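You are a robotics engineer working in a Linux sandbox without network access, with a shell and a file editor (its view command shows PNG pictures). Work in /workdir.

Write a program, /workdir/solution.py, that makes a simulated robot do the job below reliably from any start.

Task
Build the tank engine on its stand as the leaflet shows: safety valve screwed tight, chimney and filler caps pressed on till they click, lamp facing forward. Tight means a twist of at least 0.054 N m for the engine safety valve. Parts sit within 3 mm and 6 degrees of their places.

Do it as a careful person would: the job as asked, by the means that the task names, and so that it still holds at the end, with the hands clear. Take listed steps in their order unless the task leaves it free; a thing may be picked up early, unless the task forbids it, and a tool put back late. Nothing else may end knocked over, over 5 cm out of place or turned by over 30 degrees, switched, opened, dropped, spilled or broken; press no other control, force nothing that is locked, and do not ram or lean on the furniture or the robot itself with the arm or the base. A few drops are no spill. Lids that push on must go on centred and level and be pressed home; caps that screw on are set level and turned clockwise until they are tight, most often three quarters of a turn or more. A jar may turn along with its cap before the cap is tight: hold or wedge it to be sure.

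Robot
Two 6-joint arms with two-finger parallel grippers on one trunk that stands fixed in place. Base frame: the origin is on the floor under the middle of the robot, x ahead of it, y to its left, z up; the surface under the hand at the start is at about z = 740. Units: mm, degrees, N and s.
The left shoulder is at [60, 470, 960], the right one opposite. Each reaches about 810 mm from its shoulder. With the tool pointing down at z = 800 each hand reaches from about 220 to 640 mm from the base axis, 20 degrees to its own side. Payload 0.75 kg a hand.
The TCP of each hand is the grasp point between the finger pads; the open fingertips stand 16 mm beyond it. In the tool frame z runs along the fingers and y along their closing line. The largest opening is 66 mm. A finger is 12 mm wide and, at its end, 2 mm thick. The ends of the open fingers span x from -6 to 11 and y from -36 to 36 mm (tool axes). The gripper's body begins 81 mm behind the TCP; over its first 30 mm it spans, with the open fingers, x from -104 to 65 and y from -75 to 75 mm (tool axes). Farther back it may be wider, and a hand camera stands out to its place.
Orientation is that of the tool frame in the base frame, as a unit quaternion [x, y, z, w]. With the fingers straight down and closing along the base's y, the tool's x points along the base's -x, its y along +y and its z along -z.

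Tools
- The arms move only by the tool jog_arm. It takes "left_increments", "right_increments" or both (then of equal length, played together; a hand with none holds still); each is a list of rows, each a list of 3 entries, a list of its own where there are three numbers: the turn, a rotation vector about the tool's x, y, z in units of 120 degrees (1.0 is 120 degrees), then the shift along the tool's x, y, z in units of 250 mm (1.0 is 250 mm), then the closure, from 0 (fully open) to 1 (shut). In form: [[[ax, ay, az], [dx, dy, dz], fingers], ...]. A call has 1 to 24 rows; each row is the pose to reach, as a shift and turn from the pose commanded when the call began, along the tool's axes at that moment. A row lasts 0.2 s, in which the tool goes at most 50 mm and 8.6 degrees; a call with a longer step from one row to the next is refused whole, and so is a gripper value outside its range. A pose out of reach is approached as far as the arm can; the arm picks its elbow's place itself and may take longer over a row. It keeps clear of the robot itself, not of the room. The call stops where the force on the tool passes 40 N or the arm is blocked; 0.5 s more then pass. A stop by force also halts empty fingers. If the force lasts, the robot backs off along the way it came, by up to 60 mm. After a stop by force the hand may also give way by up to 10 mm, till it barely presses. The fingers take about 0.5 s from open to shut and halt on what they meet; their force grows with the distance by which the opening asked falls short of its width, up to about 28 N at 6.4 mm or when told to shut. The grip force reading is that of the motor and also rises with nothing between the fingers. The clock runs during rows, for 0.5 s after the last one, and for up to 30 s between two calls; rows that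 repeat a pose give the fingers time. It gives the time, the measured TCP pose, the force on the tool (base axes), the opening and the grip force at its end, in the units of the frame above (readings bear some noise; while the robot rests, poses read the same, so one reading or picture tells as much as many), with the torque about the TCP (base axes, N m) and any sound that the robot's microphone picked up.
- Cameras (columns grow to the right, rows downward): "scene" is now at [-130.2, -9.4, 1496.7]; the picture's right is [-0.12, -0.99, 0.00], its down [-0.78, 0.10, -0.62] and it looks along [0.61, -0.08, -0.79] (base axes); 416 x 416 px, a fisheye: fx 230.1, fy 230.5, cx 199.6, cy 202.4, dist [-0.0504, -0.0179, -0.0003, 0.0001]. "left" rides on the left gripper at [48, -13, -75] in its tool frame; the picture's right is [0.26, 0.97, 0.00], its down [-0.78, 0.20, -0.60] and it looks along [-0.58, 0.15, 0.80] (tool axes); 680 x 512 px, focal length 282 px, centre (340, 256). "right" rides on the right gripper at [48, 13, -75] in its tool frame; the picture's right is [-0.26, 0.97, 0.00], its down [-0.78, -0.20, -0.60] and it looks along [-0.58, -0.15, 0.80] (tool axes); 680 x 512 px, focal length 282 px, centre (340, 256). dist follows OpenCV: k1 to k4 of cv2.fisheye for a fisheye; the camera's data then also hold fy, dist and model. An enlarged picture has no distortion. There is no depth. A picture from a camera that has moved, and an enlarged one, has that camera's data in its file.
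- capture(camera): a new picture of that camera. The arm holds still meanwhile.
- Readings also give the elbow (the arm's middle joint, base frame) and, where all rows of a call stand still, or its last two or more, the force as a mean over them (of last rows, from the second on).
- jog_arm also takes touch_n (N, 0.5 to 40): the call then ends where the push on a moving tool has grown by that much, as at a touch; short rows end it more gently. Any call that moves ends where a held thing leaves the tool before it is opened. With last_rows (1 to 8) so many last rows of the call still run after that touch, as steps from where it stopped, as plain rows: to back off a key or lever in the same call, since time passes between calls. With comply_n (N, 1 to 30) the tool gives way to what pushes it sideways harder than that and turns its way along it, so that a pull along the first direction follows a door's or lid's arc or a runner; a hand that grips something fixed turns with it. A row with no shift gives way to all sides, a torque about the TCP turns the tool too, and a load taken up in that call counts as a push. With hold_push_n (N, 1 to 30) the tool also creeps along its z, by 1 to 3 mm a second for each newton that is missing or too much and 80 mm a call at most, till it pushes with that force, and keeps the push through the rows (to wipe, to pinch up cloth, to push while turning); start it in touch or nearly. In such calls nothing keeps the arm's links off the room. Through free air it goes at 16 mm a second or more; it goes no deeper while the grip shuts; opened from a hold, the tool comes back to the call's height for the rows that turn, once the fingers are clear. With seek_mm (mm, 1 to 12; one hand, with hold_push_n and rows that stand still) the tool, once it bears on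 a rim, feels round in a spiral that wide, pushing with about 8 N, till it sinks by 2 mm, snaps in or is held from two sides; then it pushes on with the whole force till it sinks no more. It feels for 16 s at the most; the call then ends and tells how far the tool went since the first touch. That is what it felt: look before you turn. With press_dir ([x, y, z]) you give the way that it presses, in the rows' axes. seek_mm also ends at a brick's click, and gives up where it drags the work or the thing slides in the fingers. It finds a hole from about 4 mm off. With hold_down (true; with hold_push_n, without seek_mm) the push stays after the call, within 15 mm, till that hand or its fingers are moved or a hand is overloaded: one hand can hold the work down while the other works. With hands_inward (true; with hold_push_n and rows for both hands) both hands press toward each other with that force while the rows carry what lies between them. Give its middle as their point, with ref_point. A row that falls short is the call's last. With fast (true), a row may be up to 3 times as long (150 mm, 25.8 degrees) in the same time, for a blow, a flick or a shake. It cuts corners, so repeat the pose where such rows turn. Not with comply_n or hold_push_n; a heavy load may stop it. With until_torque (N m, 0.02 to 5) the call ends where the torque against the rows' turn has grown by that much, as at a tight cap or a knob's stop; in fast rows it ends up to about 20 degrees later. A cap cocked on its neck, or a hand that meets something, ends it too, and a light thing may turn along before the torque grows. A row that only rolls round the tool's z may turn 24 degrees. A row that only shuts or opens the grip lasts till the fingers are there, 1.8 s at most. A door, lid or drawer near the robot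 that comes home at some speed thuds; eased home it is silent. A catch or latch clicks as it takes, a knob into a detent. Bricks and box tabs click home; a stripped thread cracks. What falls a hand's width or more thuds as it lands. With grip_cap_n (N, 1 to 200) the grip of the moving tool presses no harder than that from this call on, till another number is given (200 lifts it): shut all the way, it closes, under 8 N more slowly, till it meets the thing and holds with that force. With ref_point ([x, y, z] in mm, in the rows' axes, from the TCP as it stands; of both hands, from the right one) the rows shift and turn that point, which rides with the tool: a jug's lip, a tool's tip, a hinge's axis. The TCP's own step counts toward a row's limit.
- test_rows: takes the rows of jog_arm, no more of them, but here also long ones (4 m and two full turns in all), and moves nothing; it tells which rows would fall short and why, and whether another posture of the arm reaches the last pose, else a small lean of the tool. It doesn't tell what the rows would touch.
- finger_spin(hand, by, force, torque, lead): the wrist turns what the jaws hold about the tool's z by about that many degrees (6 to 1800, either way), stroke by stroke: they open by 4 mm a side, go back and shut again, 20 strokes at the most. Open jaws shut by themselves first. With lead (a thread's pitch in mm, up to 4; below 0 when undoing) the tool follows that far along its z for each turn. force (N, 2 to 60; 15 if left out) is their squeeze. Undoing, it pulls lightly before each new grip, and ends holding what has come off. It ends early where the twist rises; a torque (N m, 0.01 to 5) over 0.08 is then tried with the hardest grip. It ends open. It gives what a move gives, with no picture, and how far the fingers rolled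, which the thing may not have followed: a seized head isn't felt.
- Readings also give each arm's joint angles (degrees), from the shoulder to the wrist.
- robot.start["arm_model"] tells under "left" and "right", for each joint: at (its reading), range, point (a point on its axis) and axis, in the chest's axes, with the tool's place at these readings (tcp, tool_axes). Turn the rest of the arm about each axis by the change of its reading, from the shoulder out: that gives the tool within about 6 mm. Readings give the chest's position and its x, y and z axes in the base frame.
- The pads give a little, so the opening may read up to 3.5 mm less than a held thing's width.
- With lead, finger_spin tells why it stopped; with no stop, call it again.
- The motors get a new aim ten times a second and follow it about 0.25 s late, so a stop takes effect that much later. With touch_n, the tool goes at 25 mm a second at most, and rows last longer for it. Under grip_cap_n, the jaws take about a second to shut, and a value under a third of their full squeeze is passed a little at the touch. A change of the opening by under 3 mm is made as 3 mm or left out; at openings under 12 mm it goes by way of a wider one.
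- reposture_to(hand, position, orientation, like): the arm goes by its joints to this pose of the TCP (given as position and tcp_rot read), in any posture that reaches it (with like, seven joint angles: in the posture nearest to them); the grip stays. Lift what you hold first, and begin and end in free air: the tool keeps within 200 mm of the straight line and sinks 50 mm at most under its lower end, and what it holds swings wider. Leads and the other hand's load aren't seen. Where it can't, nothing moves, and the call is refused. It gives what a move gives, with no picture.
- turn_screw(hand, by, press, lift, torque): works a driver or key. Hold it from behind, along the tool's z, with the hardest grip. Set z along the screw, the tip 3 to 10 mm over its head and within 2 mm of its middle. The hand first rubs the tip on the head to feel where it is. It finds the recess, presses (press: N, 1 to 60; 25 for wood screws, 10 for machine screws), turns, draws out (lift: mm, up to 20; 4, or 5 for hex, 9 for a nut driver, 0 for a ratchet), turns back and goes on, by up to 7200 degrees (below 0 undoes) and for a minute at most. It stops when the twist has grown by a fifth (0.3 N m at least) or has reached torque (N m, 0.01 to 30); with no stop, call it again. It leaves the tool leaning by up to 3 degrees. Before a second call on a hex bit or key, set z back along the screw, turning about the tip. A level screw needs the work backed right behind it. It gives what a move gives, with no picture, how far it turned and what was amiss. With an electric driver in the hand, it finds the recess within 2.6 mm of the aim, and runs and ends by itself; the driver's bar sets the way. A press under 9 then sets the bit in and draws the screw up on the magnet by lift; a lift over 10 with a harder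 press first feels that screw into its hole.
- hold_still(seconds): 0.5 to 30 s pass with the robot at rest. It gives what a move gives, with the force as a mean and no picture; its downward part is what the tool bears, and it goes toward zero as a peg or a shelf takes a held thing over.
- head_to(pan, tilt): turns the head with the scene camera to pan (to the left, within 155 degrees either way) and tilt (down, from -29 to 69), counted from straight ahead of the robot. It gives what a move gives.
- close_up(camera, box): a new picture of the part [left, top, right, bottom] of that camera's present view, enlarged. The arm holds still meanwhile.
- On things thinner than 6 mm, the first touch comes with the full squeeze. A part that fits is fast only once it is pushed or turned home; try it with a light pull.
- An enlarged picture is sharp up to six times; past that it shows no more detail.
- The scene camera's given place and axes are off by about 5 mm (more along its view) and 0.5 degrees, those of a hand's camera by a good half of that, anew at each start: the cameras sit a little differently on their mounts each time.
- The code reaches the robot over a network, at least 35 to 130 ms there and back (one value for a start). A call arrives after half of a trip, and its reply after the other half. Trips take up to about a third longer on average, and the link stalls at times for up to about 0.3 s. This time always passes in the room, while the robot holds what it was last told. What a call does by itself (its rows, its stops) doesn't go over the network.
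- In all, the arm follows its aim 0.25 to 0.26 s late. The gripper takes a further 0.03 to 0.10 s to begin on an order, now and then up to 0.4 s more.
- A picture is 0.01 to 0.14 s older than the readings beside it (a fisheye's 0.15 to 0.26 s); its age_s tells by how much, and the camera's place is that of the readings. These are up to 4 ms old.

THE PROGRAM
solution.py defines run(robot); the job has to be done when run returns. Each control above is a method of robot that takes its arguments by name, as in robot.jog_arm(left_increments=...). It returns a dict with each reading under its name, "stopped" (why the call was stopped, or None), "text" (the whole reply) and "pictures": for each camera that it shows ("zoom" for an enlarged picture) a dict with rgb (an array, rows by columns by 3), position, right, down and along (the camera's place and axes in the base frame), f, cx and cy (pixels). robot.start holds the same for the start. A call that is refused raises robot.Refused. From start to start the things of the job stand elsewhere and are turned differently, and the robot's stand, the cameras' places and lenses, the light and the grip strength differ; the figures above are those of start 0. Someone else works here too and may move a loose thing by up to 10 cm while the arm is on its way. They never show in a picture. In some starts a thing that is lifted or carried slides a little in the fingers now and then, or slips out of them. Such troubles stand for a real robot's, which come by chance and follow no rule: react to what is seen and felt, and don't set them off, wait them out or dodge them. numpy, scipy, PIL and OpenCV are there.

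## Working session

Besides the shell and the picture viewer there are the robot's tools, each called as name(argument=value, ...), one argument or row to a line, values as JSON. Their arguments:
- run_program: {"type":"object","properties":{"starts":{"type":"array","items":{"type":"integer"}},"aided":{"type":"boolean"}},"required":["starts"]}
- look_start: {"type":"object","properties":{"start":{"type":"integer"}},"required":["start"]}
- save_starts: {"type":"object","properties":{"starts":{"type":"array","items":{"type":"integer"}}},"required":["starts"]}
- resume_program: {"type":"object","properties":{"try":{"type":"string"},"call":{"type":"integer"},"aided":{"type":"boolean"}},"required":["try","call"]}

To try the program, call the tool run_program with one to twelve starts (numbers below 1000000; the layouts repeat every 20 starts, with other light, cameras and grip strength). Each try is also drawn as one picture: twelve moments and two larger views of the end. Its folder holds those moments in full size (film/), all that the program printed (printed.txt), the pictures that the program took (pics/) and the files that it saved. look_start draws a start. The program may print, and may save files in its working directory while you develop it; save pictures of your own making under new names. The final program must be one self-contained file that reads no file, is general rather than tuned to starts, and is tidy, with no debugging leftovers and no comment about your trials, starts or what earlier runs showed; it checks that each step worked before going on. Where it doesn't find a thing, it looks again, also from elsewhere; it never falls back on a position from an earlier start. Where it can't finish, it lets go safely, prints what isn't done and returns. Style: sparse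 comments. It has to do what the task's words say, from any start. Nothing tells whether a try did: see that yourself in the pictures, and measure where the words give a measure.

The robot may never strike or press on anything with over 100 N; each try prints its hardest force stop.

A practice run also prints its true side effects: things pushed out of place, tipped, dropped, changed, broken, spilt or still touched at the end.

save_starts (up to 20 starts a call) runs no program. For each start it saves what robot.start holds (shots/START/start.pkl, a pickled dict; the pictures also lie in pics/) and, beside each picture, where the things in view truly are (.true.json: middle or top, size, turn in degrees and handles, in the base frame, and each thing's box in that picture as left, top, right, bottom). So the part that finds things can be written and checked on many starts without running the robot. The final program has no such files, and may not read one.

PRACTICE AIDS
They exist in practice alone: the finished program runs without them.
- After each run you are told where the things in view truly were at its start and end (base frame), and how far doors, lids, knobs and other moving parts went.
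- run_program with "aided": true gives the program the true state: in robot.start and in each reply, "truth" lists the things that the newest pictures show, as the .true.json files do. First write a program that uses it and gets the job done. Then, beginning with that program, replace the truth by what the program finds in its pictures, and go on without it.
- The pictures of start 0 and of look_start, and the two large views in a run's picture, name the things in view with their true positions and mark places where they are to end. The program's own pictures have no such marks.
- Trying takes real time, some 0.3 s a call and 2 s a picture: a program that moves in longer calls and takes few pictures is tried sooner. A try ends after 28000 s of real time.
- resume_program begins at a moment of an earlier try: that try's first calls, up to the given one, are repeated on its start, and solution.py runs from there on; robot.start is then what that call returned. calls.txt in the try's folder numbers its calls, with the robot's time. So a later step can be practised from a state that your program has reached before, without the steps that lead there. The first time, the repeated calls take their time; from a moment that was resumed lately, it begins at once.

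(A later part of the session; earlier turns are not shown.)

```bash
cd /workdir; cat src/f_arm.py
```

```text
from e_search import *


# ---------------------------------------------------------------- an arm: what it reads, where it truly is, how to move it

OPEN = 66.0
# Spreads of what makes the readings untrue: the shoulder's pose, the joints' zeros, the tool's mount and a local rest.
ERRORS = np.r_[[7] * 3, [0.6] * 3, 0.7, 1, 1, 2.5, 2.5, 2.5, [1.5] * 3, [0.5] * 3, [0.35] * 3, [0.1] * 3]
SAG, PLAY = np.array([0, 0.15, 0.09, 0, 0, 0]), np.array([0.14, 0.6, 0.4, 0.12, 0.22, 0.15])
PLAY_UNDER_LOAD = np.array([0, 0.06, 0, 0, 0, 0])
NEGLIGIBLE, RUN_UP = np.array([0.04, 0.06, 0.08, 0.15, 0.12, 0.2]), np.array([0.22, 0.15, 0.5])
STIFFNESS = np.array([240, 240, 240, 120, 120, 120])
ELBOW_PACE = (20, 35, 50, 65), (0.8, 2, 5, 20)


class Setback(Exception):
    """A step that didn't work out and may be tried again."""


def six(v):
    return frame(rot(v[..., 3:]), v[..., :3])


def offsets(hand, q, side, payload):
    """How far the joints' commands have to run ahead: by their sag and, on the side that they move to, their friction."""
    T, axes, points = chain(hand, q)

    def torques(mass, at, last=5):
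        return 9.81e-3 * mass * np.sum(axes * np.cross(at[..., None, :] - points, UP), -1) * (np.arange(6) <= last)

    own = (torques(1.2, points[..., 1:3, :].mean(-2), 1) + torques(1, points[..., 2:4, :].mean(-2), 2)
           + torques(1, points[..., 3, :] + 80 * T[..., :3, 2]))
    return SAG * own + np.degrees(torques(payload, T[..., :3, 3]) / STIFFNESS) + side * (PLAY + PLAY_UNDER_LOAD * np.abs(own))


def between(a, b, count):
    return a + np.multiply.outer(np.arange(1, count + 1) / count, b - a)


def straight(A, B, count):
    change = between(np.zeros(6), np.r_[B[:3, 3] - A[:3, 3], rotvec(B[:3, :3] @ A[:3, :3].T)], count)
    return frame(rot(change[:, 3:]) @ A[:3, :3], A[:3, 3] + change[:, :3])


def pose_of(picture):
    axes = np.array([picture[name] for name in ("right", "down", "along")]).T
    return frame(Rotation.from_matrix(axes).as_matrix(), picture["position"])


def view_of(picture, camera, screens=()):
    return View(picture["rgb"], picture["f"], (picture["cx"], picture["cy"]), camera, screens)


class Arm:
    """Poses are true ones, in the frame of the bench as seen; joint angles are as read."""

    def __init__(self, robot, hand):
        self.robot, self.hand = robot, hand
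        self.tool = Body("palm", SHAPES["palm"], np.eye(4))
        self.camera, self.camera_fits = Camera(camera_mount(hand), self.tool), []
        self.fingers = [Body("finger", SHAPES[name], np.eye(4), self.tool) for name in ("finger", "other finger")]
        self.errors, self.spread = np.zeros(len(ERRORS)), np.diag(ERRORS ** 2)
        self.opening, self.load, self.q, self.picture = OPEN, None, None, None
        self.read(robot.start)
        self.command, self.intent, self.side, self.trim = forward(hand, self.q), self.q, np.ones(6), np.zeros(6)
        self.in_step = False

    def read(self, reply):
        hand = self.hand
        q = np.array(reply[hand + "_joint angles"])[[0, 1, 3, 4, 5, 6]] * MIRROR[hand]
        T, J, weights = forward(hand, q), jacobian(hand, q), np.array([1.5, 1.5, 1.5, 0.3, 0.3, 0.3])
        rest = np.r_[reply[hand + "_position"] - T[:3, 3],
                     rotvec(Rotation.from_quat(reply[hand + "_tcp_rot"]).as_matrix() @ T[:3, :3].T)]
        q += np.linalg.solve(np.eye(6) + J.T * weights @ J, J.T * weights @ rest)
        if self.q is not None:
            kept = np.r_[np.ones(18), np.full(6, np.exp(-norm(q - self.q) / 25))]
            self.errors *= kept
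            self.spread = self.spread * np.outer(kept, kept) + np.diag((1 - kept ** 2) * ERRORS ** 2)
        self.reply, self.q, self.width = reply, q, reply[hand + "_width"]
        self.tool.T = self.pose(q)
        for finger, side in zip(self.fingers, SIDES):
            finger.local = shift(0, side * self.width / 2, 0)

    def ends(self, errors):
        base = shift(SHOULDER[self.hand]) @ six(errors[..., :6]) @ shift(-SHOULDER[self.hand])
        return base, six(errors[..., 12:18] + errors[..., 18:])

    def pose(self, q, errors=None):
        errors = self.errors if errors is None else errors
        base, mount = self.ends(errors)
        return base @ forward(self.hand, q + errors[..., 6:12]) @ mount

    def joints(self, T):
        base, mount = self.ends(self.errors)
        return joints_for(self.hand, inv(base) @ T @ inv(mount)) - self.errors[6:12]

    def sensitivity(self):
        here = self.tool.at(self.pose(self.q))
        return np.array([offset(self.tool.at(T), here.T) for T in self.pose(self.q, self.errors + np.eye(24) / 100)]).T * 100

    def doubt(self):
        H = self.sensitivity()
        return H @ self.spread @ H.T

    def learn(self, spread):
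        """Takes the tool's pose, as just fitted to a picture with that covariance, into the errors."""
        H, seen = self.sensitivity(), self.tool.at(self.tool.T)
        before = H @ self.spread @ H.T
        gain = self.spread @ H.T @ np.linalg.inv(before)
        for _ in range(2):
            self.errors += gain @ offset(seen, self.pose(self.q))
        self.spread -= gain @ (before - spread) @ gain.T
        self.tool.T = self.pose(self.q)

    def within_reach(self, T):
        """Poses drawn in, level, as far as the wrist needs."""
        base, mount = self.ends(self.errors)
        wrist = (inv(base) @ T @ inv(mount) @ [0, 0, -WRIST, 1])[..., :3] - SHOULDER[self.hand]
        excess = norm(wrist[..., :2]) - np.sqrt(np.maximum(594 ** 2 - wrist[..., 2] ** 2, 0))
        return frame(p=-unit(wrist * [1, 1, 0]) * np.maximum(excess, 0)[..., None]) @ T

    def jog(self, poses, **options):
        """Commands poses, a row each; more rows where the elbow is nearly straight, as its friction reads as a force there."""
        poses = np.vstack([self.command[None], poses])
        elbow = joints_for(self.hand, poses)[:, 2]
        counts = np.abs(np.diff(elbow)) // np.interp(np.minimum(elbow[:-1], elbow[1:]), *ELBOW_PACE) + 1
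        poses = np.vstack([straight(A, B, int(count)) for A, B, count in zip(poses, poses[1:], counts)])
        for chunk in np.array_split(poses, -(-len(poses) // 24)):
            rows = [[(rotvec(D[:3, :3]) / 120).tolist(), (D[:3, 3] / 250).tolist(), 1 - self.opening / OPEN]
                    for D in inv(self.command) @ chunk]
            self.read(self.robot.jog_arm(**{self.hand + "_increments": rows}, **options))
            self.command = chunk[-1]
            if self.reply["stopped"] or "out of reach" in self.reply["text"]:
                self.command, self.intent, self.in_step = forward(self.hand, self.q), self.q, False
                raise Setback(f"the {self.hand} arm stopped: {self.reply['stopped'] or 'out of reach'}")

    @property
    def payload(self):
        return WEIGHTS.get(self.load.kind, 0.02) if self.load else 0

    def follow(self, path, pace=45.0):
        """Runs along a fine path of joint angles at so many mm a row."""
        held, side = [self.intent], [self.side]
        for q in path:
            side.append(np.where((q - held[-1]) * side[-1] < -NEGLIGIBLE, -side[-1], side[-1]))
            held.append(np.where((q - held[-1]) * side[-1] > 0, q, held[-1]))
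        held, side = np.array(held), np.array(side)
        self.trim *= np.exp(-(norm(held[-1] - held[0]) / 30) ** 2)
        aims = held + self.trim + offsets(self.hand, held, side, self.payload)
        aims[0] = joints_for(self.hand, self.command)
        steps = forward(self.hand, aims)
        steps = inv(steps[:-1]) @ steps[1:]
        travel = norm(np.diff(forward(self.hand, held)[:, :3, 3], axis=0))
        rows = np.max([norm(steps[:, :3, 3]) / 44, norm(rotvec(steps[:, :3, :3])) / 7.8, travel / pace], 0)
        rows = np.r_[0, np.cumsum(rows + 1e-6)]
        marks = np.r_[between(0, max(rows[-1] - 0.3, 0.7 * rows[-1]), int(rows[-1]) + 1), rows[-1], rows[-1]]
        self.intent, self.side = held[-1], side[-1]
        self.jog(forward(self.hand, np.stack([np.interp(marks, rows, column) for column in aims.T], 1)))

    def line(self, *poses):
        """The joint path of straight moves through poses."""
        path, last = [], self.pose(self.intent)
        for T in poses:
            count = int(max(norm(T[:3, 3] - last[:3, 3]), norm(rotvec(T[:3, :3] @ last[:3, :3].T))) / 1.5) + 3
            path.append(self.joints(straight(last, T, count)))
            last = T
        return np.vstack(path)

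    def move(self, *poses, **options):
        self.follow(self.line(*poses), **options)

    def creep(self, T, point, pace=5.0, beyond=0):
        """Shifts the tool, without turning, till a point of it is where a pose has it; small turns come in jumps."""
        step = apply(T, point) - apply(self.tool.T, point) + beyond
        count = int(min(norm(step) / pace, 20)) + 1
        self.jog(frame(p=np.vstack([between(np.zeros(3), step, count), step])) @ self.command)
        self.intent = self.q

    def settle(self, T, way, points, tolerance, tries=3):
        """Goes to a pose till points of the tool lie within a tolerance across a way, along which it can then go on
        without any joint turning back."""
        q, point = self.joints(T), points.mean(0)
        onward = self.joints(shift(7 * way) @ T) - q
        side = np.where(np.abs(onward) > 0.02, np.sign(onward), self.side)[:3]
        onward = np.r_[onward[:3] + side * RUN_UP, 0, 0, 0]
        run_up = chain(self.hand, q)[2][3] - chain(self.hand, q - onward)[2][3]
        for _ in range(tries):
            self.move(shift(-1.5 * run_up) @ T, shift(-0.6 * run_up) @ T, pace=10)
            lag = apply(shift(-0.6 * run_up) @ T, point) - apply(self.tool.T, point)
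            self.creep(T, point)
            miss = apply(T, points) - apply(self.tool.T, points)
            if norm(np.cross(miss, way)).max() < tolerance:
                break
            twist = rotvec(T[:3, :3] @ self.tool.T[:3, :3].T) @ way
            twist *= norm(np.cross(miss - miss.mean(0), way)).max() > 0.7 * tolerance
            self.trim += self.joints(shift(lag) @ turned(T, rot(0.8 * twist * way), apply(T, point))) - q
        return norm(np.cross(miss, way)).max()

    def press(self, force, steps=6):
        """Leans on what the tool touches with a force that grows to that given, then eases off; True at a click."""
        rest = joints_for(self.hand, self.command)
        lever = np.degrees(jacobian(self.hand, self.q)[:3].T @ force) / 1000
        lean = np.degrees(lever / STIFFNESS)
        for share in between(0.25, 1, steps):
            self.jog(forward(self.hand, rest + [[share], [share]] * lean))
            clicked = "click" in self.reply["text"]
            if clicked:
                break
        self.jog(forward(self.hand, rest + [[share / 2], [0], [0]] * lean))
        self.intent = self.q
        return clicked

    def grip(self, opening, **options):
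        self.opening = float(np.clip(opening, 0, OPEN))
        self.jog(np.array([self.command] * 2), **options)

    def get_in_step(self):
        """Commands the present posture anew, in free air, after which the commanded pose is known."""
        q = self.q + offsets(self.hand, self.q, 0, self.payload)
        self.command = forward(self.hand, q)
        self.read(self.robot.reposture_to(hand=self.hand, position=self.command[:3, 3].tolist(),
                                          orientation=Rotation.from_matrix(self.command[:3, :3]).as_quat().tolist(),
                                          like=np.insert(q * MIRROR[self.hand], 2, 0).tolist()))
        self.intent, self.trim, self.in_step = self.q, np.zeros(6), True

    def view(self):
        self.picture = self.robot.capture(camera=self.hand)["pictures"][self.hand]
        return view_of(self.picture, self.camera, self.fingers)

    def close_up(self, view, body, margin=12):
        """An enlarged view of a body in the last picture, or that picture where the body is large in it."""
        uv = view.project(apply(body.T, hull_corners(body.shape)))
        size = max(1.25 * np.ptp(uv, axis=0).max() + 2 * margin, 100)
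        if size > 330:
            return view
        corner = np.clip((uv.min(0) + uv.max(0) - size) / 2, 0, view.size - size)
        zoom = self.robot.close_up(camera=self.hand, box=np.r_[corner, corner + size].astype(int).tolist())["pictures"]["zoom"]
        camera = Camera(frame((inv(pose_of(self.picture)) @ pose_of(zoom))[:3, :3]), self.camera)
        camera.balance = self.camera.balance
        return view_of(zoom, camera, self.fingers)

    def find_fingers(self, view):
        """Fits the camera's place on the tool to the fingers in a view of it."""
        camera, given = Camera(self.camera.local), camera_mount(self.hand)
        fit([View(view.levels[0], view.f, view.centre, camera)], [finger.at(finger.local) for finger in self.fingers],
            {camera: leeway(2.4, 0.3)}, (), (5, 2.5, 1.2, 0.8), homes={camera: given})
        self.camera_fits.append(offset(camera, given))
        camera.local = given
        nudge(camera, np.median(self.camera_fits, 0))
        self.camera.local = camera.local
```

```bash
cd /workdir; cat src/g_scene.py
```

```text
from f_arm import *


# ---------------------------------------------------------------- room for the hand

def hand_skin():
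    """Points of a shut hand, how far each goes with half the opening, and the radius that covers the gaps between them."""
    (tip, root), points, radii = SHAPES["finger"].corners[:16].reshape(2, 8, 3)[:, ::2], [], []
    for share in (0, 0.04, 0.09, 0.15, 0.22, 0.3, 0.39, 0.49, 0.6, 0.72, 0.85, 1):
        a, b, c, d = tip + share * (root - tip)
        points += [between(a, c, 4), between(c, d, 1 + int(3 * share)), between(d, b, 4), between(b, a, 1 + int(3 * share))]
        radii += [1.5 * share] * sum(map(len, points[-4:]))
    knuckle = SHAPES["finger"].skin(120)[0]
    points = np.vstack(points + [knuckle[knuckle[:, 2] < -42]])
    radii = np.r_[radii, np.full(len(points) - len(radii), 4)]
    body, normals = SHAPES["palm"].skin(420)[:2]
    body = np.vstack([body[normals[:, 2] > -0.5], SHAPES["palm"].corners])
    return (np.vstack([points, points * [1, -1, 1], body]), np.repeat([1, -1, 0], [len(points), len(points), len(body)]),
            np.r_[radii, radii, np.full(len(body), 5)])


HAND_POINTS, HAND_SIDES, HAND_RADII = hand_skin()


def hand_points(T, opening):
    """For each tool pose and opening, the points of the hand."""
    R = T[:, :3, :3]
    apart = (R[:, :, 1] * np.reshape(opening, (-1, 1)) / 2)[:, None] * HAND_SIDES[:, None]
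    return HAND_POINTS @ np.swapaxes(R, 1, 2) + apart + T[:, None, :3, 3]


def gaps(points, radii, bodies, within=16.0):
    """For each set of balls, how far it stays from the bodies."""
    least = np.full(len(points), within)
    low, high = points.min(1) - within - 5, points.max(1) + within + 5
    for body in bodies:
        corners = apply(body.T, hull_corners(body.shape))
        near = np.flatnonzero(np.all((low < corners.max(0)) & (high > corners.min(0)), 1) & (least > -3))
        sets, nth = np.nonzero(points[near, :, 2] < corners[:, 2].max() + within + 5)
        local = apply(inv(body.T), points[near[sets], nth])
        i = np.flatnonzero(np.all((local > body.shape.low - within - 5) & (local < body.shape.high + within + 5), 1))
        flat = body.kind in ("table", "board")
        np.minimum.at(least, near[sets[i]], body.shape.depth(local[i], within + 5) - (0 if flat else radii[nth[i]]))
    return least


def hand_gaps(T, opening, bodies, within=16.0):
    opening = np.broadcast_to(opening, len(T))
    return np.concatenate([np.zeros(0)] + [gaps(hand_points(T[i:i + 200], opening[i:i + 200]), HAND_RADII, bodies, within)
                                           for i in range(0, len(T), 200)])


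def part_points(shape, T):
    points = np.vstack([shape.skin(500)[0], hull_corners(shape)[::1 + len(hull_corners(shape)) // 60]])
    return points @ np.swapaxes(T[:, :3, :3], 1, 2) + T[:, None, :3, 3]


def part_gaps(shape, T, bodies, within=16.0):
    points = part_points(shape, T)
    return gaps(points, np.zeros(points.shape[1]), bodies, within)


# ---------------------------------------------------------------- what is where

SURE, LIKELY = 0.74, 0.6
PAD = np.array([2.8, 0, 12.5])


def edge_support(views, seen, others):
    """The share of some bodies' edges that the pictures bear out, and the length in sight."""
    lines = outlines(views, seen, others, 1.2, 200)
    length = sum(line.spacing.sum() for line in lines)
    return sum(line.borne_out(1.5) for line in lines) / (length + 1e-9), length


class Scene:
    def __init__(self, robot):
        self.robot, self.arms = robot, [Arm(robot, hand) for hand in HANDS]
        self.bench = self.table = self.leaflet = self.head = None
        self.floors, self.loose, self.built = [], [], []

    def things(self, *but):
        """All that can hide something."""
        return [body for body in (self.bench, self.table, self.leaflet, *self.built, *self.loose) if body not in but]

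    def obstacles(self, *but):
        held = [arm.load for arm in self.arms]
        return [body for body in (*self.floors, self.leaflet, *self.built, *self.loose) if body not in (*but, *held)]

    def on_table(self, places):
        x, y, _ = apply(inv(self.bench.T), places).T
        return (np.abs(x) < 630) & (y < 250) & (y > -420)

    # ---- moving about

    def route(self, arm, goal):
        """A joint path to a pose: up, across at the lowest level that is free, and down."""
        obstacles, start = self.obstacles(), arm.pose(arm.intent)
        across = arm.pose(np.vstack([arm.intent, between(arm.intent, arm.joints(goal), 40)]))

        def room(T):
            gap = hand_gaps(T, max(arm.opening, arm.width), obstacles)
            return np.minimum(gap, part_gaps(arm.load.shape, T @ arm.load.local, obstacles)) if arm.load else gap

        lowest = hand_points(across, OPEN)[..., 2].min(1)
        if arm.load:
            lowest = np.minimum(lowest, part_points(arm.load.shape, across @ arm.load.local)[..., 2].min(1))
        needed = np.repeat(np.minimum([room(across[:1])[0], 13.5, room(across[-1:])[0]], [4, 13.5, 4]) - 1.5, [6, 21, 6])
        found = []
        for slant in (0, 1):
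            for level in self.bench.T[2, 3] + np.array([25, 50, 80, 110, 150, 190, 230, 290]):
                ways = UP + slant * across[:, :3, 2] * [1, 1, 0] / np.minimum(across[:, 2:3, 2], -0.7)
                raised = frame(p=np.maximum(level - lowest, 0)[:, None] * ways) @ across
                poses = np.vstack([straight(start, raised[0], 12), raised, straight(raised[-1], goal, 12)])
                path = np.clip(arm.joints(np.vstack([arm.within_reach(poses[:-1]), poses[-1:]])), Q_LOW - 4, Q_HIGH + 4)
                found.append(((room(arm.pose(path[::2])) - needed).min(), path))
                if found[-1][0] > 0:
                    return path
        spare, path = max(found, key=lambda f: f[0])
        if spare < -3:
            raise Setback("no free way for the hand")
        return path

    def travel(self, arm, goal):
        for other in self.arms:
            if other is not arm:
                self.park(other)
        arm.follow(self.route(arm, goal))

    def park(self, arm):
        q = joints_for(arm.hand, frame(DOWN, SHOULDER[arm.hand] * [1, 1.15, 1] + [280, 0, 70]))
        if norm(q - arm.q) > 6 and self.bench:
            arm.follow(self.route(arm, arm.pose(q)))
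        if not arm.in_step:
            arm.get_in_step()

    # ---- the head's camera

    def overview(self):
        """The whole table, joined from enlarged pictures, with the arms out of the way."""
        for arm in self.arms:
            self.park(arm)
        if self.head is None:
            self.robot.head_to(pan=0, tilt=50)
        picture = self.robot.capture(camera="scene")["pictures"]["scene"]
        given = Camera(pose_of(picture))
        area = np.stack(np.meshgrid(np.arange(230, 830, 20), np.arange(-690, 600, 20), [740, 830]), -1).reshape(-1, 3)
        flat = apply(inv(given.T), area)
        flat = flat[:, :2] / flat[:, 2:]
        slant = np.arctan(norm(flat))
        bent = slant * np.polyval([*picture.get("dist", [])[::-1], 1], slant ** 2)
        pixels = unit(flat) * bent[:, None] * picture["f"] + [picture["cx"], picture["cy"]]
        tiles = []
        for cell in np.unique((pixels - pixels.min(0)) // 64, axis=0):
            corner = np.clip(pixels.min(0) + 64 * cell - 3, 0, np.array(picture["rgb"].shape[1::-1]) - 70).astype(int)
            zoom = self.robot.close_up(camera="scene", box=[*corner.tolist(), *(corner + 70).tolist()])["pictures"]["zoom"]
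            tiles.append(view_of(zoom, Camera(pose_of(zoom))))
        view = mosaic(tiles, given, 1100, flat.min(0), flat.max(0))
        view.screens = [Body("shroud", SHAPES["shroud"], arm.tool.T) for arm in self.arms]
        view.camera = self.head = self.head or given
        return view

    def find_fixtures(self):
        view = self.overview()
        self.bench = find_bench(view, 749)
        if self.bench is None:
            self.head = None
            raise Setback("the stand isn't in sight")
        self.table = Body("table", SHAPES["table"], self.bench.T)
        self.floors = [self.table] + [Body(kind, SHAPES[kind], self.bench.T) for kind in ("board", "fixtures")]
        self.leaflet = find_leaflet(Canvas(view, [self.bench, self.table], 4), self.bench)
        return view

    def missing(self):
        kinds = [part.kind for part in self.loose + self.built]
        return [kind for kind, count in KIT.items() for _ in range(count - kinds.count(kind))]

    def find_parts(self, view, step):
        """Searches a picture for the parts whose places aren't known."""
        canvas = Canvas(view, self.things(), step)
        for kind in self.missing():
            found = search(canvas, kind, self.things(), [self.bench, self.table], self.on_table)
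            if found and found[0][0].match > 0.6 and found[0][0].total > 0:
                part = found[0][1]
                part.rivals = [other.T for _, other in found[1:4]]
                self.loose.append(part)
                canvas.add(part)

    # ---- the hands' cameras

    def look(self, arm, fingers=False):
        """A picture from a hand, whose true pose is then learnt from the bench and the engine in it."""
        view = arm.view()
        if fingers:
            arm.find_fingers(view)
        self.locate(arm, view)
        return view

    def locate(self, arm, view):
        tool, spread = arm.tool, arm.doubt()
        blur = np.sqrt(np.trace(spread[:3, :3])) + 3 * np.sqrt(np.trace(spread[3:, 3:]))
        marks = [self.bench] + [part for part in self.built if part.shape.radius > 40]
        free = {tool: spread} | {part: leeway(0.3, 0.2) for part in marks if part.kind == "chassis"}
        start, others = {body: body.local for body in free}, self.things(*marks)
        if blur > 6:
            large, found = marks + [part for part in self.loose if part.shape.radius > 25], []
            for attempt in range(10):
                tool.local = start[tool]
                nudge(tool, 0.8 * bool(attempt) * RANDOM.multivariate_normal(np.zeros(6), spread))
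                fit([view], large, {tool: 4 * spread}, (), np.geomspace(1.5 * blur, 2.5, 4), 100, start)
                found.append((edge_support([view], large, [])[0], tool.local))
                if found[-1][0] > 0.66:
                    break
            tool.local = max(found, key=lambda f: f[0])[1]
            spreads = fit([view], marks, free, others, (4, 2, 1.2), 400, start)
        else:
            spreads = fit([view], marks, free, others, (3 + 1.5 * blur, 2, 1.2), 400, start, guesses=400)
        if edge_support([view], marks, others)[0] > 0.5:
            arm.learn(spreads[tool])
            balance_by_board(view, self.bench, self.things(self.bench))
        else:
            for body, local in start.items():
                body.local = local

    def vantage(self, arm, point, distance, toward=None, count=3000):
        """A free pose from which a hand's camera sees a point from about that far, and along a direction if given."""
        R = about("z", RANDOM.uniform(0, 360, count)) @ rot(RANDOM.normal(0, 17, (count, 3)) * [1, 1, 0]) @ DOWN
        rays = unit(np.c_[RANDOM.uniform(-0.3, 0.3, count), RANDOM.uniform(-0.6, -0.3, count), np.ones(count)])
        away = distance * RANDOM.uniform(1, 1.8, count)
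        in_tool = apply(arm.camera.local, rays * away[:, None])
        T = frame(R, point - np.einsum("nij,nj->ni", R, in_tool))
        q, sight = arm.joints(T), R @ arm.camera.local[:3, :3] @ rays[..., None]
        cost = np.abs(q - arm.q).max(1) / 60 + 2 * away / distance + np.where(joint_room(q) > 6, 0, np.inf)
        cost += 0 if toward is None else angle(sight[..., 0], toward) / 8
        best = np.argsort(cost)[:150]
        best = best[np.isfinite(cost[best]) & (hand_gaps(T[best], arm.opening, self.obstacles(), 25.0) > 20)]
        return T[best[0]] if len(best) else None

    def calibrate(self, arm):
        """Learns an arm's errors from views of the bench, and its camera's place from its fingers in them."""
        side = np.sign(SHOULDER[arm.hand][1])
        middle = self.bench.T[:3, 3] + [-40, 0, 0]
        for opening, out, toward in ((50, 230, (1, -0.5, -1.6)), (28, 120, (0, -1, -1.3)), (12, 200, (0.5, 0.6, -1.6))):
            goal = self.vantage(arm, middle + [0, side * (out + max(0, -side * middle[1])), 0], 240, np.multiply(toward, [1, side, 1]))
            if goal is not None:
                arm.opening = opening
                self.travel(arm, goal)
                self.look(arm, fingers=True)

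    def examine(self, arm, part):
        """Fits a loose part to a near view; one that isn't as thought is looked for around its place. False if it's gone."""
        view = self.look(arm)
        others, grounds = self.things(part), [self.bench, self.table, *self.built[2:]]
        near = arm.close_up(view, part)
        poses = [part.T] + ([*part.rivals, *look_alikes(part)] if part.rivals is not None else [])
        found = ranked([polish(near, part.at(T), others, grounds) for T in poses if norm(part.at(T).middle - part.middle) < 25])
        if found[0][0].match < SURE:
            def allowed(places):
                return norm(places - part.middle) < 130 + part.shape.radius

            wider = search(Canvas(view, others, 1 if part.shape.radius < 30 else 2), part.kind, others, grounds, allowed)
            if wider and wider[0][0].match > 0.5:
                near = arm.close_up(view, wider[0][1])
                poses = [body.T for _, body in wider[:3] + found[:1]] + look_alikes(wider[0][1])
                found = ranked([polish(near, part.at(T), others, grounds) for T in poses])
        proof, best = found[0]
        if proof.match < LIKELY:
            self.loose.remove(part)
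            return False
        part.T, part.rivals = nearest_twin(part.kind, best.T, part.T), None
        return True

    def look_at_load(self, arm):
        """Learns how the held part sits in the fingers."""
        part, view = arm.load, self.look(arm)
        near, others, axes, start = arm.close_up(view, part), self.things(part), arm.tool.T[:3, :3], part.T
        fit([near], [part], {part: leeway([1, 0.5, 1], [1.5, 4, 1.5], axes)}, others, (3, 1.5, 1))
        found = [(evidence([near], part, others), part.at(part.T))]
        for turn, slide in () if found[0][0].match > SURE else [(a, d) for a in (0, -12, 12, -28, 28) for d in (0, 6)]:
            other = part.at(shift(0, 0, -slide) @ turned(start, rot(turn * axes[:, 1]), apply(arm.tool.T, PAD)))
            fit([near], [other], {other: leeway([4, 1, 4], [5, 12, 5], axes)}, others, (8, 4, 2, 1), 150)
            found.append((evidence([near], other, others), other))
        proof, best = max(found, key=lambda f: f[0].total)
        part.T = best.T
        return proof.match > LIKELY
```

```bash
cd /workdir; cat src/h_plan.py
```

```text
from g_scene import *


# ---------------------------------------------------------------- ways to hold a part

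TIP = np.array([2.8, 0, 17.0])
Grasps = namedtuple("Grasps", "tool width cost")
# Where on the pad a part is met: aside of its middle line and behind its tip, and a cost.
BITES = ((0, 5.5, 0), (0, 3, 0.6), (3, 3, 1.6), (-3, 3, 1.6))
PLAIN = ("wheelset", "chassis", "toolbox", "sand dome", "steam dome", "bunker", "gas tank", "cab")


def level_axis(degrees):
    return about("z", degrees)[:, 1]


def rolled_axis(degrees):
    return about("x", degrees)[:, 1]


def pinches(kind):
    """Where a part can be pinched: the middle, the closing line, the width there and a cost."""
    X, Y, Z = np.eye(3)
    turns, rolls = range(0, 180, 15), (0, -12, 12, -24, 24, -36, 36, -48, 48)
    return {
        "wheelset": [((0, 0, 0), X, 7, 0)],
        "chassis": [((3, s * 31, -3.5), Y, 30, 0) for s in SIDES],
        "toolbox": [((0, 0, 9), Y, 15.5, 0), ((0, 0, 9), X, 30.5, 0.3), ((0, 0, 9), Z, 17.6, 1)],
        "tank": [((x, 0, 19), Y, 21, abs(x) / 25) for x in (-42, -28, -14, 0, 14, 28, 42)]
                + [((40, 0, 32.5), level_axis(a), 7.7, 8) for a in (45, 90, 135)] + [((0, 0, 14.5), Z, 29, 2)],
        "lamp": [((0, 0, 13), level_axis(a), 14, 0) for a in range(-45, 46, 15)] + [((1, 0, 13), X, 16.2, 1), ((0, 0, 12.5), Z, 25, 2)],
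        "smokebox": [((0, 0, 36), rolled_axis(a), 48, abs(a) / 30) for a in rolls]
                    + [((2, y, z), X, 39.5, 1) for y, z in ((0, 51), (11, 36), (-11, 36))]
                    + [((0, 0, 65.5), level_axis(a), 9.6, 3) for a in turns],
        "boiler": [((x, 0, 36), rolled_axis(a), 42, abs(x) / 20 + abs(a) / 30) for x in (-35, -5, 8, 36) for a in rolls]
                  + [((3, 0, 62), level_axis(a), 13, 3) for a in turns] + [((-33, 0, 61.5), level_axis(a), 16, 5) for a in turns],
        "valve": [((0, 0, 14), Y, 16, 0), ((0, 0, 18), Y, 16, 0.3), ((0, 0, 8.5), Z, 30.6, 2)],
        "sand dome": [((0, 0, 9), Y, 20.8, 0)],
        "steam dome": [((0, 0, 11), Y, 24.9, 0)],
        "bunker": [((0, y, 25), X, 18.5, abs(y) / 25) for y in (-16, 0, 16)] + [((0, 0, 22), Y, 60, 1.5)],
        "gas tank": [((0, 0, z), Y, 25.5, abs(z - 26) / 25) for z in (18, 26, 33)],
        "cab": [((0, y, z), X, 45, abs(y) / 25) for y, z in ((0, 74), (0, 58), (-9, 74), (9, 74), (-30, 45), (30, 45))]
               + [((x, s * 42.75, 79), Y, 2.5, 4) for x in (-9, 0, 9) for s in SIDES]
               + [((s * 21.25, 0, 77), X, 2.5, 3) for s in SIDES],
        "roof": [((0, 0, 20), X, 17.8, 0), ((0, 0, 20), Y, 17.8, 0.3)] + [((0, y, 10), X, 53, 1 + abs(y) / 25) for y in (-20, 0, 20)],
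        "cap": [((0, 0, 6.5), Y, 15, 0), ((0, 0, 8.5), Y, 15, 0.6), ((0, 0, 10.3), Y, 15, 1.5), ((0, 0, 6.1), Z, 12.3, 2)],
        "chimney": [((0, 0, z), Y, 15.5, abs(z - 26) / 20) for z in (16, 24, 31)] + [((0, 0, 44), Y, 21.6, 2), ((0, 0, 24), Z, 48, 3)],
    }[kind]


@cache
def grasps(kind):
    """Poses of the tool in a part's frame at which the pads, and nothing else, meet the part."""
    part, found = Body(kind, SHAPES[kind], np.eye(4)), []
    for middle, axis, width, cost in pinches(kind):
        x = unit(np.cross(axis, UP if abs(axis[2]) < 0.9 else [1, 0, 0]))
        flips = [axis] if kind in ROUND and not axis[2] else [axis, -axis]
        leans = np.arange(-180, 180, 7.5)
        if kind == "wheelset" or kind in ROUND and axis[2]:
            leans = leans[np.abs(leans) < (16 if kind == "wheelset" else 6)]
        for y in flips:
            z = rot(np.multiply.outer(leans, axis)) @ np.cross(x, -axis)
            R = np.stack([np.cross(y, z), np.broadcast_to(y, z.shape), z], -1)
            for aside, bite, toll in BITES[:4 if kind == "cap" else 1 if kind in PLAIN else 2]:
                T = frame(R, middle - R @ (TIP + [aside, 0, -bite]))
                T = T[hand_gaps(T, width + 2.4, [part], 3.0) > -0.6] if width < 63 else T
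                T = T[pad_gaps(T, width, part) > -0.7]
                found += [(pose, width, cost + toll) for pose in T]
    return Grasps(*map(np.array, zip(*found)))


def pad_gaps(T, width, part):
    points = hand_points(T, width)[:, HAND_POINTS[:, 2] > -12]
    return gaps(points, np.zeros(points.shape[1]), [part], 3.0)


# ---------------------------------------------------------------- plans to bring a part to its place

Leg = namedtuple("Leg", "cost arm grasp width spare source target final")
PICK_SPARE, DROP_SPARE, REGRASP = 11, 4, 4
HAVENS = np.array([(340, 0), (400, 130), (400, -130), (420, 330), (420, -330), (560, 260), (560, -260)])
CELL = 4


def strain(arm, T, rise, weight=0):
    """How awkward tool poses are for an arm, also when raised; infinite where it can't take them."""
    cost = (angle(T[..., :3, 2], -UP) / 45) ** 2 + (angle(T[..., :3, :3] @ arm.camera.local[:3, 2], -UP) / 70) ** 2
    for q in (arm.joints(T), arm.joints(shift(0, 0, rise) @ T)):
        room = np.minimum(q - Q_LOW, Q_HIGH - q)
        cost = cost + np.where(room.min(-1) > 0, np.sum(np.maximum(1 - room / [5, 10, 16 + 40 * weight, 15, 12, 10], 0) ** 2, -1), np.inf)
    wrist = (T[..., :3, 3] - WRIST * T[..., :3, 2] - SHOULDER[arm.hand])[..., :2]
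    return np.where(norm(wrist) > 200, cost, np.inf)


def crowding(gap):
    return np.where(gap > 0.3, 3 * np.maximum(1 - gap / 4, 0) ** 2 + 0.5 * np.maximum(1 - gap / 12, 0), np.inf)


def stances(kind):
    """Poses, on a top at height 0, in which a part may be put down on its way."""
    turns, heights = rests(SHAPES[kind])
    if kind == "wheelset":
        return [shift(0, 0, 21)]
    poses = [] if kind == "valve" else [shift(0, 0, -SHAPES[kind].low[2])]
    ups = turns[np.argmin(np.abs(turns[:, 2, 2])), 2:] if kind in ROUND else np.vstack([np.eye(3)[:2], -np.eye(3)[:2]])
    for up in () if kind in ("chassis", "roof") else ups:
        k = np.argmax(turns[:, 2] @ up)
        if angle(turns[k, 2], up) < 16:
            poses.append(frame(turns[k], heights[k] * UP - turns[k] @ SHAPES[kind].middle))
    return poses


def floor_plan(scene, obstacles):
    """Cells of the board and the table, with their distance from any thing and from any edge."""
    low, size = np.array([-620, -200]), (110, 310)
    taken, edges = np.zeros(size, np.uint8), np.ones(size, np.uint8)

    def outline(corners):
        return cv2.convexHull(np.int32(np.round((corners[:, :2] - low) / CELL)))

    for body in obstacles:
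        corners = apply(inv(scene.bench.T) @ body.T, body.shape.corners)
        if body.kind in ("table", "board"):
            cv2.polylines(edges, [outline(corners)], True, 0)
        else:
            for piece in np.split(corners, body.shape.first_corner[1:]):
                cv2.fillConvexPoly(taken, outline(piece), 1)
    x, y = np.meshgrid(low[0] + CELL * np.arange(size[1]), low[1] + CELL * np.arange(size[0]))
    level = np.where((np.abs(x) < 380) & (np.abs(y - 45) < 155), 0, -9)
    return np.stack([x, y, level], -1), [CELL * cv2.distanceTransform(free, cv2.DIST_L2, 5) for free in (1 - taken, edges)]


class Planner:
    """Finds the cheapest chain of picks and put-downs, by either arm, that ends at a part's seat.

    Ghosts are the parts that will be on the engine by the time this one is due."""

    def __init__(self, scene, part, seat, rise, ghosts=(), ignored=()):
        self.scene, self.part, self.seat, self.rise = scene, part, seat, rise
        self.twins, self.weight = symmetries(part.kind, 48), WEIGHTS.get(part.kind, 0)
        self.obstacles, self.ghosts = scene.obstacles(part, *ignored), list(ghosts)
        self.holder = next((arm for arm in scene.arms if arm.load is part), None)
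        self.grasps = grasps(part.kind)
        if self.holder:
            held = inv(part.local)[None], [self.holder.width], [np.inf]
            self.grasps = Grasps(*map(np.concatenate, zip(self.grasps, held)))

    def holds(self, pose, spare, rise, obstacles, wanted=True):
        """For each arm and grasp: the least cost of it on the part at a pose, and the twin of that pose that gives it."""
        tool, width, _ = self.grasps
        poses = pose @ self.twins
        T = poses[None] @ tool[:, None]
        steep = (T[..., 2, 2] < -0.25) & np.reshape(wanted, (-1, 1))
        cost = np.full((2,) + steep.shape, np.inf)
        for k, arm in enumerate(self.scene.arms):
            cost[k, steep] = strain(arm, T[steep], rise, self.weight)
        able = np.isfinite(cost).any(0)
        cost[:, able] += crowding(hand_gaps(T[able], np.minimum(width + spare, OPEN)[np.nonzero(able)[0]], obstacles, 12.0))
        return cost.min(2), poses[cost.argmin(2)]

    def picks(self, obstacles, shunned=()):
        """For each arm and grasp: the least cost of picking the part up, the pose that it's taken for, and the spare opening.

        Where no good grasp is in reach, the pads may twist a light part into one."""
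        part, found = self.part, []
        tries = [(0, PICK_SPARE, 0), (0, 5, 1.5)] + [(s * a, PICK_SPARE + a / 3, 2 + a / 8) for a in (12, 24, 36) for s in SIDES]
        for twist, spare, toll in tries[:2 if part.kind == "chassis" else None]:
            if found and min(cost.min() for cost, *_ in found) < toll + 1.5:
                break
            cost, poses = self.holds(turned(part.T, about("z", twist), part.middle), spare, 15, obstacles)
            k, g = np.nonzero(np.isfinite(cost))
            T = poses[k, g] @ self.grasps.tool[g]
            if twist:
                cost[k, g] += crowding(hand_gaps(T, np.minimum(self.grasps.width[g] + spare, OPEN), [part], 4.0))
            for arm, failed in shunned:
                cost[k, g] += 5 * (k == self.scene.arms.index(arm)) * (np.sum(T[:, :3, :3] * failed[:3, :3], (1, 2)) > 2.9)
            found.append((cost + toll + self.grasps.cost, poses, np.full(cost.shape, spare)))
        costs, poses, spares = map(np.array, zip(*found))
        best = (costs.argmin(0), *np.indices(costs.shape[1:]))
        return costs[best], poses[best], spares[best]

    def stages(self):
        """Poses for putting the part down, with the cost of each arm and grasp there, heeding only the top below."""
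        scene, (tool, width, _) = self.scene, self.grasps
        floor = Body("board", SHAPES["board"], np.eye(4))
        cells, (room, inland) = floor_plan(scene, self.obstacles + self.ghosts)
        places = apply(scene.bench.T, cells)
        remote = norm(places[None, ..., :2] - HAVENS[:, None, None])
        for stance in stances(self.part.kind):
            upright = self.part.kind in ROUND and stance[2, 2] > 0.99
            local = (stance @ self.twins)[None] @ tool[:, None]
            cost = np.full(local.shape[:2], np.inf)
            steep = local[..., 2, 2] < -0.5
            cost[steep] = crowding(hand_gaps(local[steep], np.minimum(width + PICK_SPARE, OPEN)[np.nonzero(steep)[0]], [floor], 12.0))
            g, s = np.nonzero(np.isfinite(cost))
            for yaw in frame(about("z", np.arange(0, 1 if upright else 360, 20))) if len(g) else ():
                foot = np.round(apply(yaw @ stance, hull_corners(self.part.shape))[:, :2] / CELL).astype(np.int32)
                middle = np.abs(foot).max()
                kernel = cv2.fillConvexPoly(np.zeros((2 * middle + 1,) * 2, np.uint8), cv2.convexHull(foot + middle), 1)
                clear, level = (cv2.erode(x, kernel, borderValue=0) for x in (room, inland))
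                worth = np.where((clear > 10) & (level > 6), np.minimum(clear, 55) + np.minimum(level, 20), -np.inf) - 0.25 * remote
                for k in {np.argmax(w) for w in worth if np.isfinite(w.max())}:
                    pose = scene.bench.T @ shift(cells.reshape(-1, 3)[k]) @ yaw
                    costs = np.full((2, len(tool)), np.inf)
                    for row, arm in zip(costs, scene.arms):
                        np.minimum.at(row, g, strain(arm, pose @ local[g, s], 15, self.weight) + cost[g, s])
                    yield pose @ stance, costs + max(1 - clear.ravel()[k] / 40, 0)

    def first_leg(self, shunned=(), early=False):
        """What to do next with the part, or None; early, it only goes to where it can be fetched from later."""
        scene, grasp, later = self.scene, self.grasps, self.obstacles + self.ghosts
        if self.holder:
            first = np.full((2, len(grasp.tool)), np.inf)
            first[scene.arms.index(self.holder), -1] = 0
            sources, spares = np.broadcast_to(self.part.T, first.shape + (4, 4)), np.full(first.shape, PICK_SPARE)
        else:
            first, sources, spares = self.picks(self.obstacles, shunned)

        def leg(entry, targets, rest, final):
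            k, g = np.unravel_index((first + entry).argmin(), first.shape)
            return Leg(first[k, g] + entry[k, g] + rest, scene.arms[k], grasp.tool[g], grasp.width[g], spares[k, g],
                       sources[k, g], targets[k, g], final)

        last, targets = self.holds(self.seat, DROP_SPARE, self.rise, later)
        best = leg(last, targets, np.inf if early else 0, True)
        stages = list(self.stages()) if best.cost > (20 if self.holder else 9) and np.isfinite(first).any() else []
        costs, checked = np.array([cost for _, cost in stages]), {}
        for _ in range(25 if stages else 0):
            onward = last
            for _ in range(3):
                rest = (costs + grasp.cost + onward).min((1, 2)) + REGRASP
                onward = np.minimum(last, (costs + rest[:, None, None]).min(0))
            total = (first + costs).min((1, 2)) + rest
            i = total.argmin()
            if not total[i] < best.cost:
                break
            if i in checked:
                best = leg(costs[i], checked[i], rest[i], False)
                break
            costs[i], checked[i] = self.holds(stages[i][0], PICK_SPARE, 15, later, np.isfinite(costs[i]).any(0))
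        return best if np.isfinite(best.cost) else None
```

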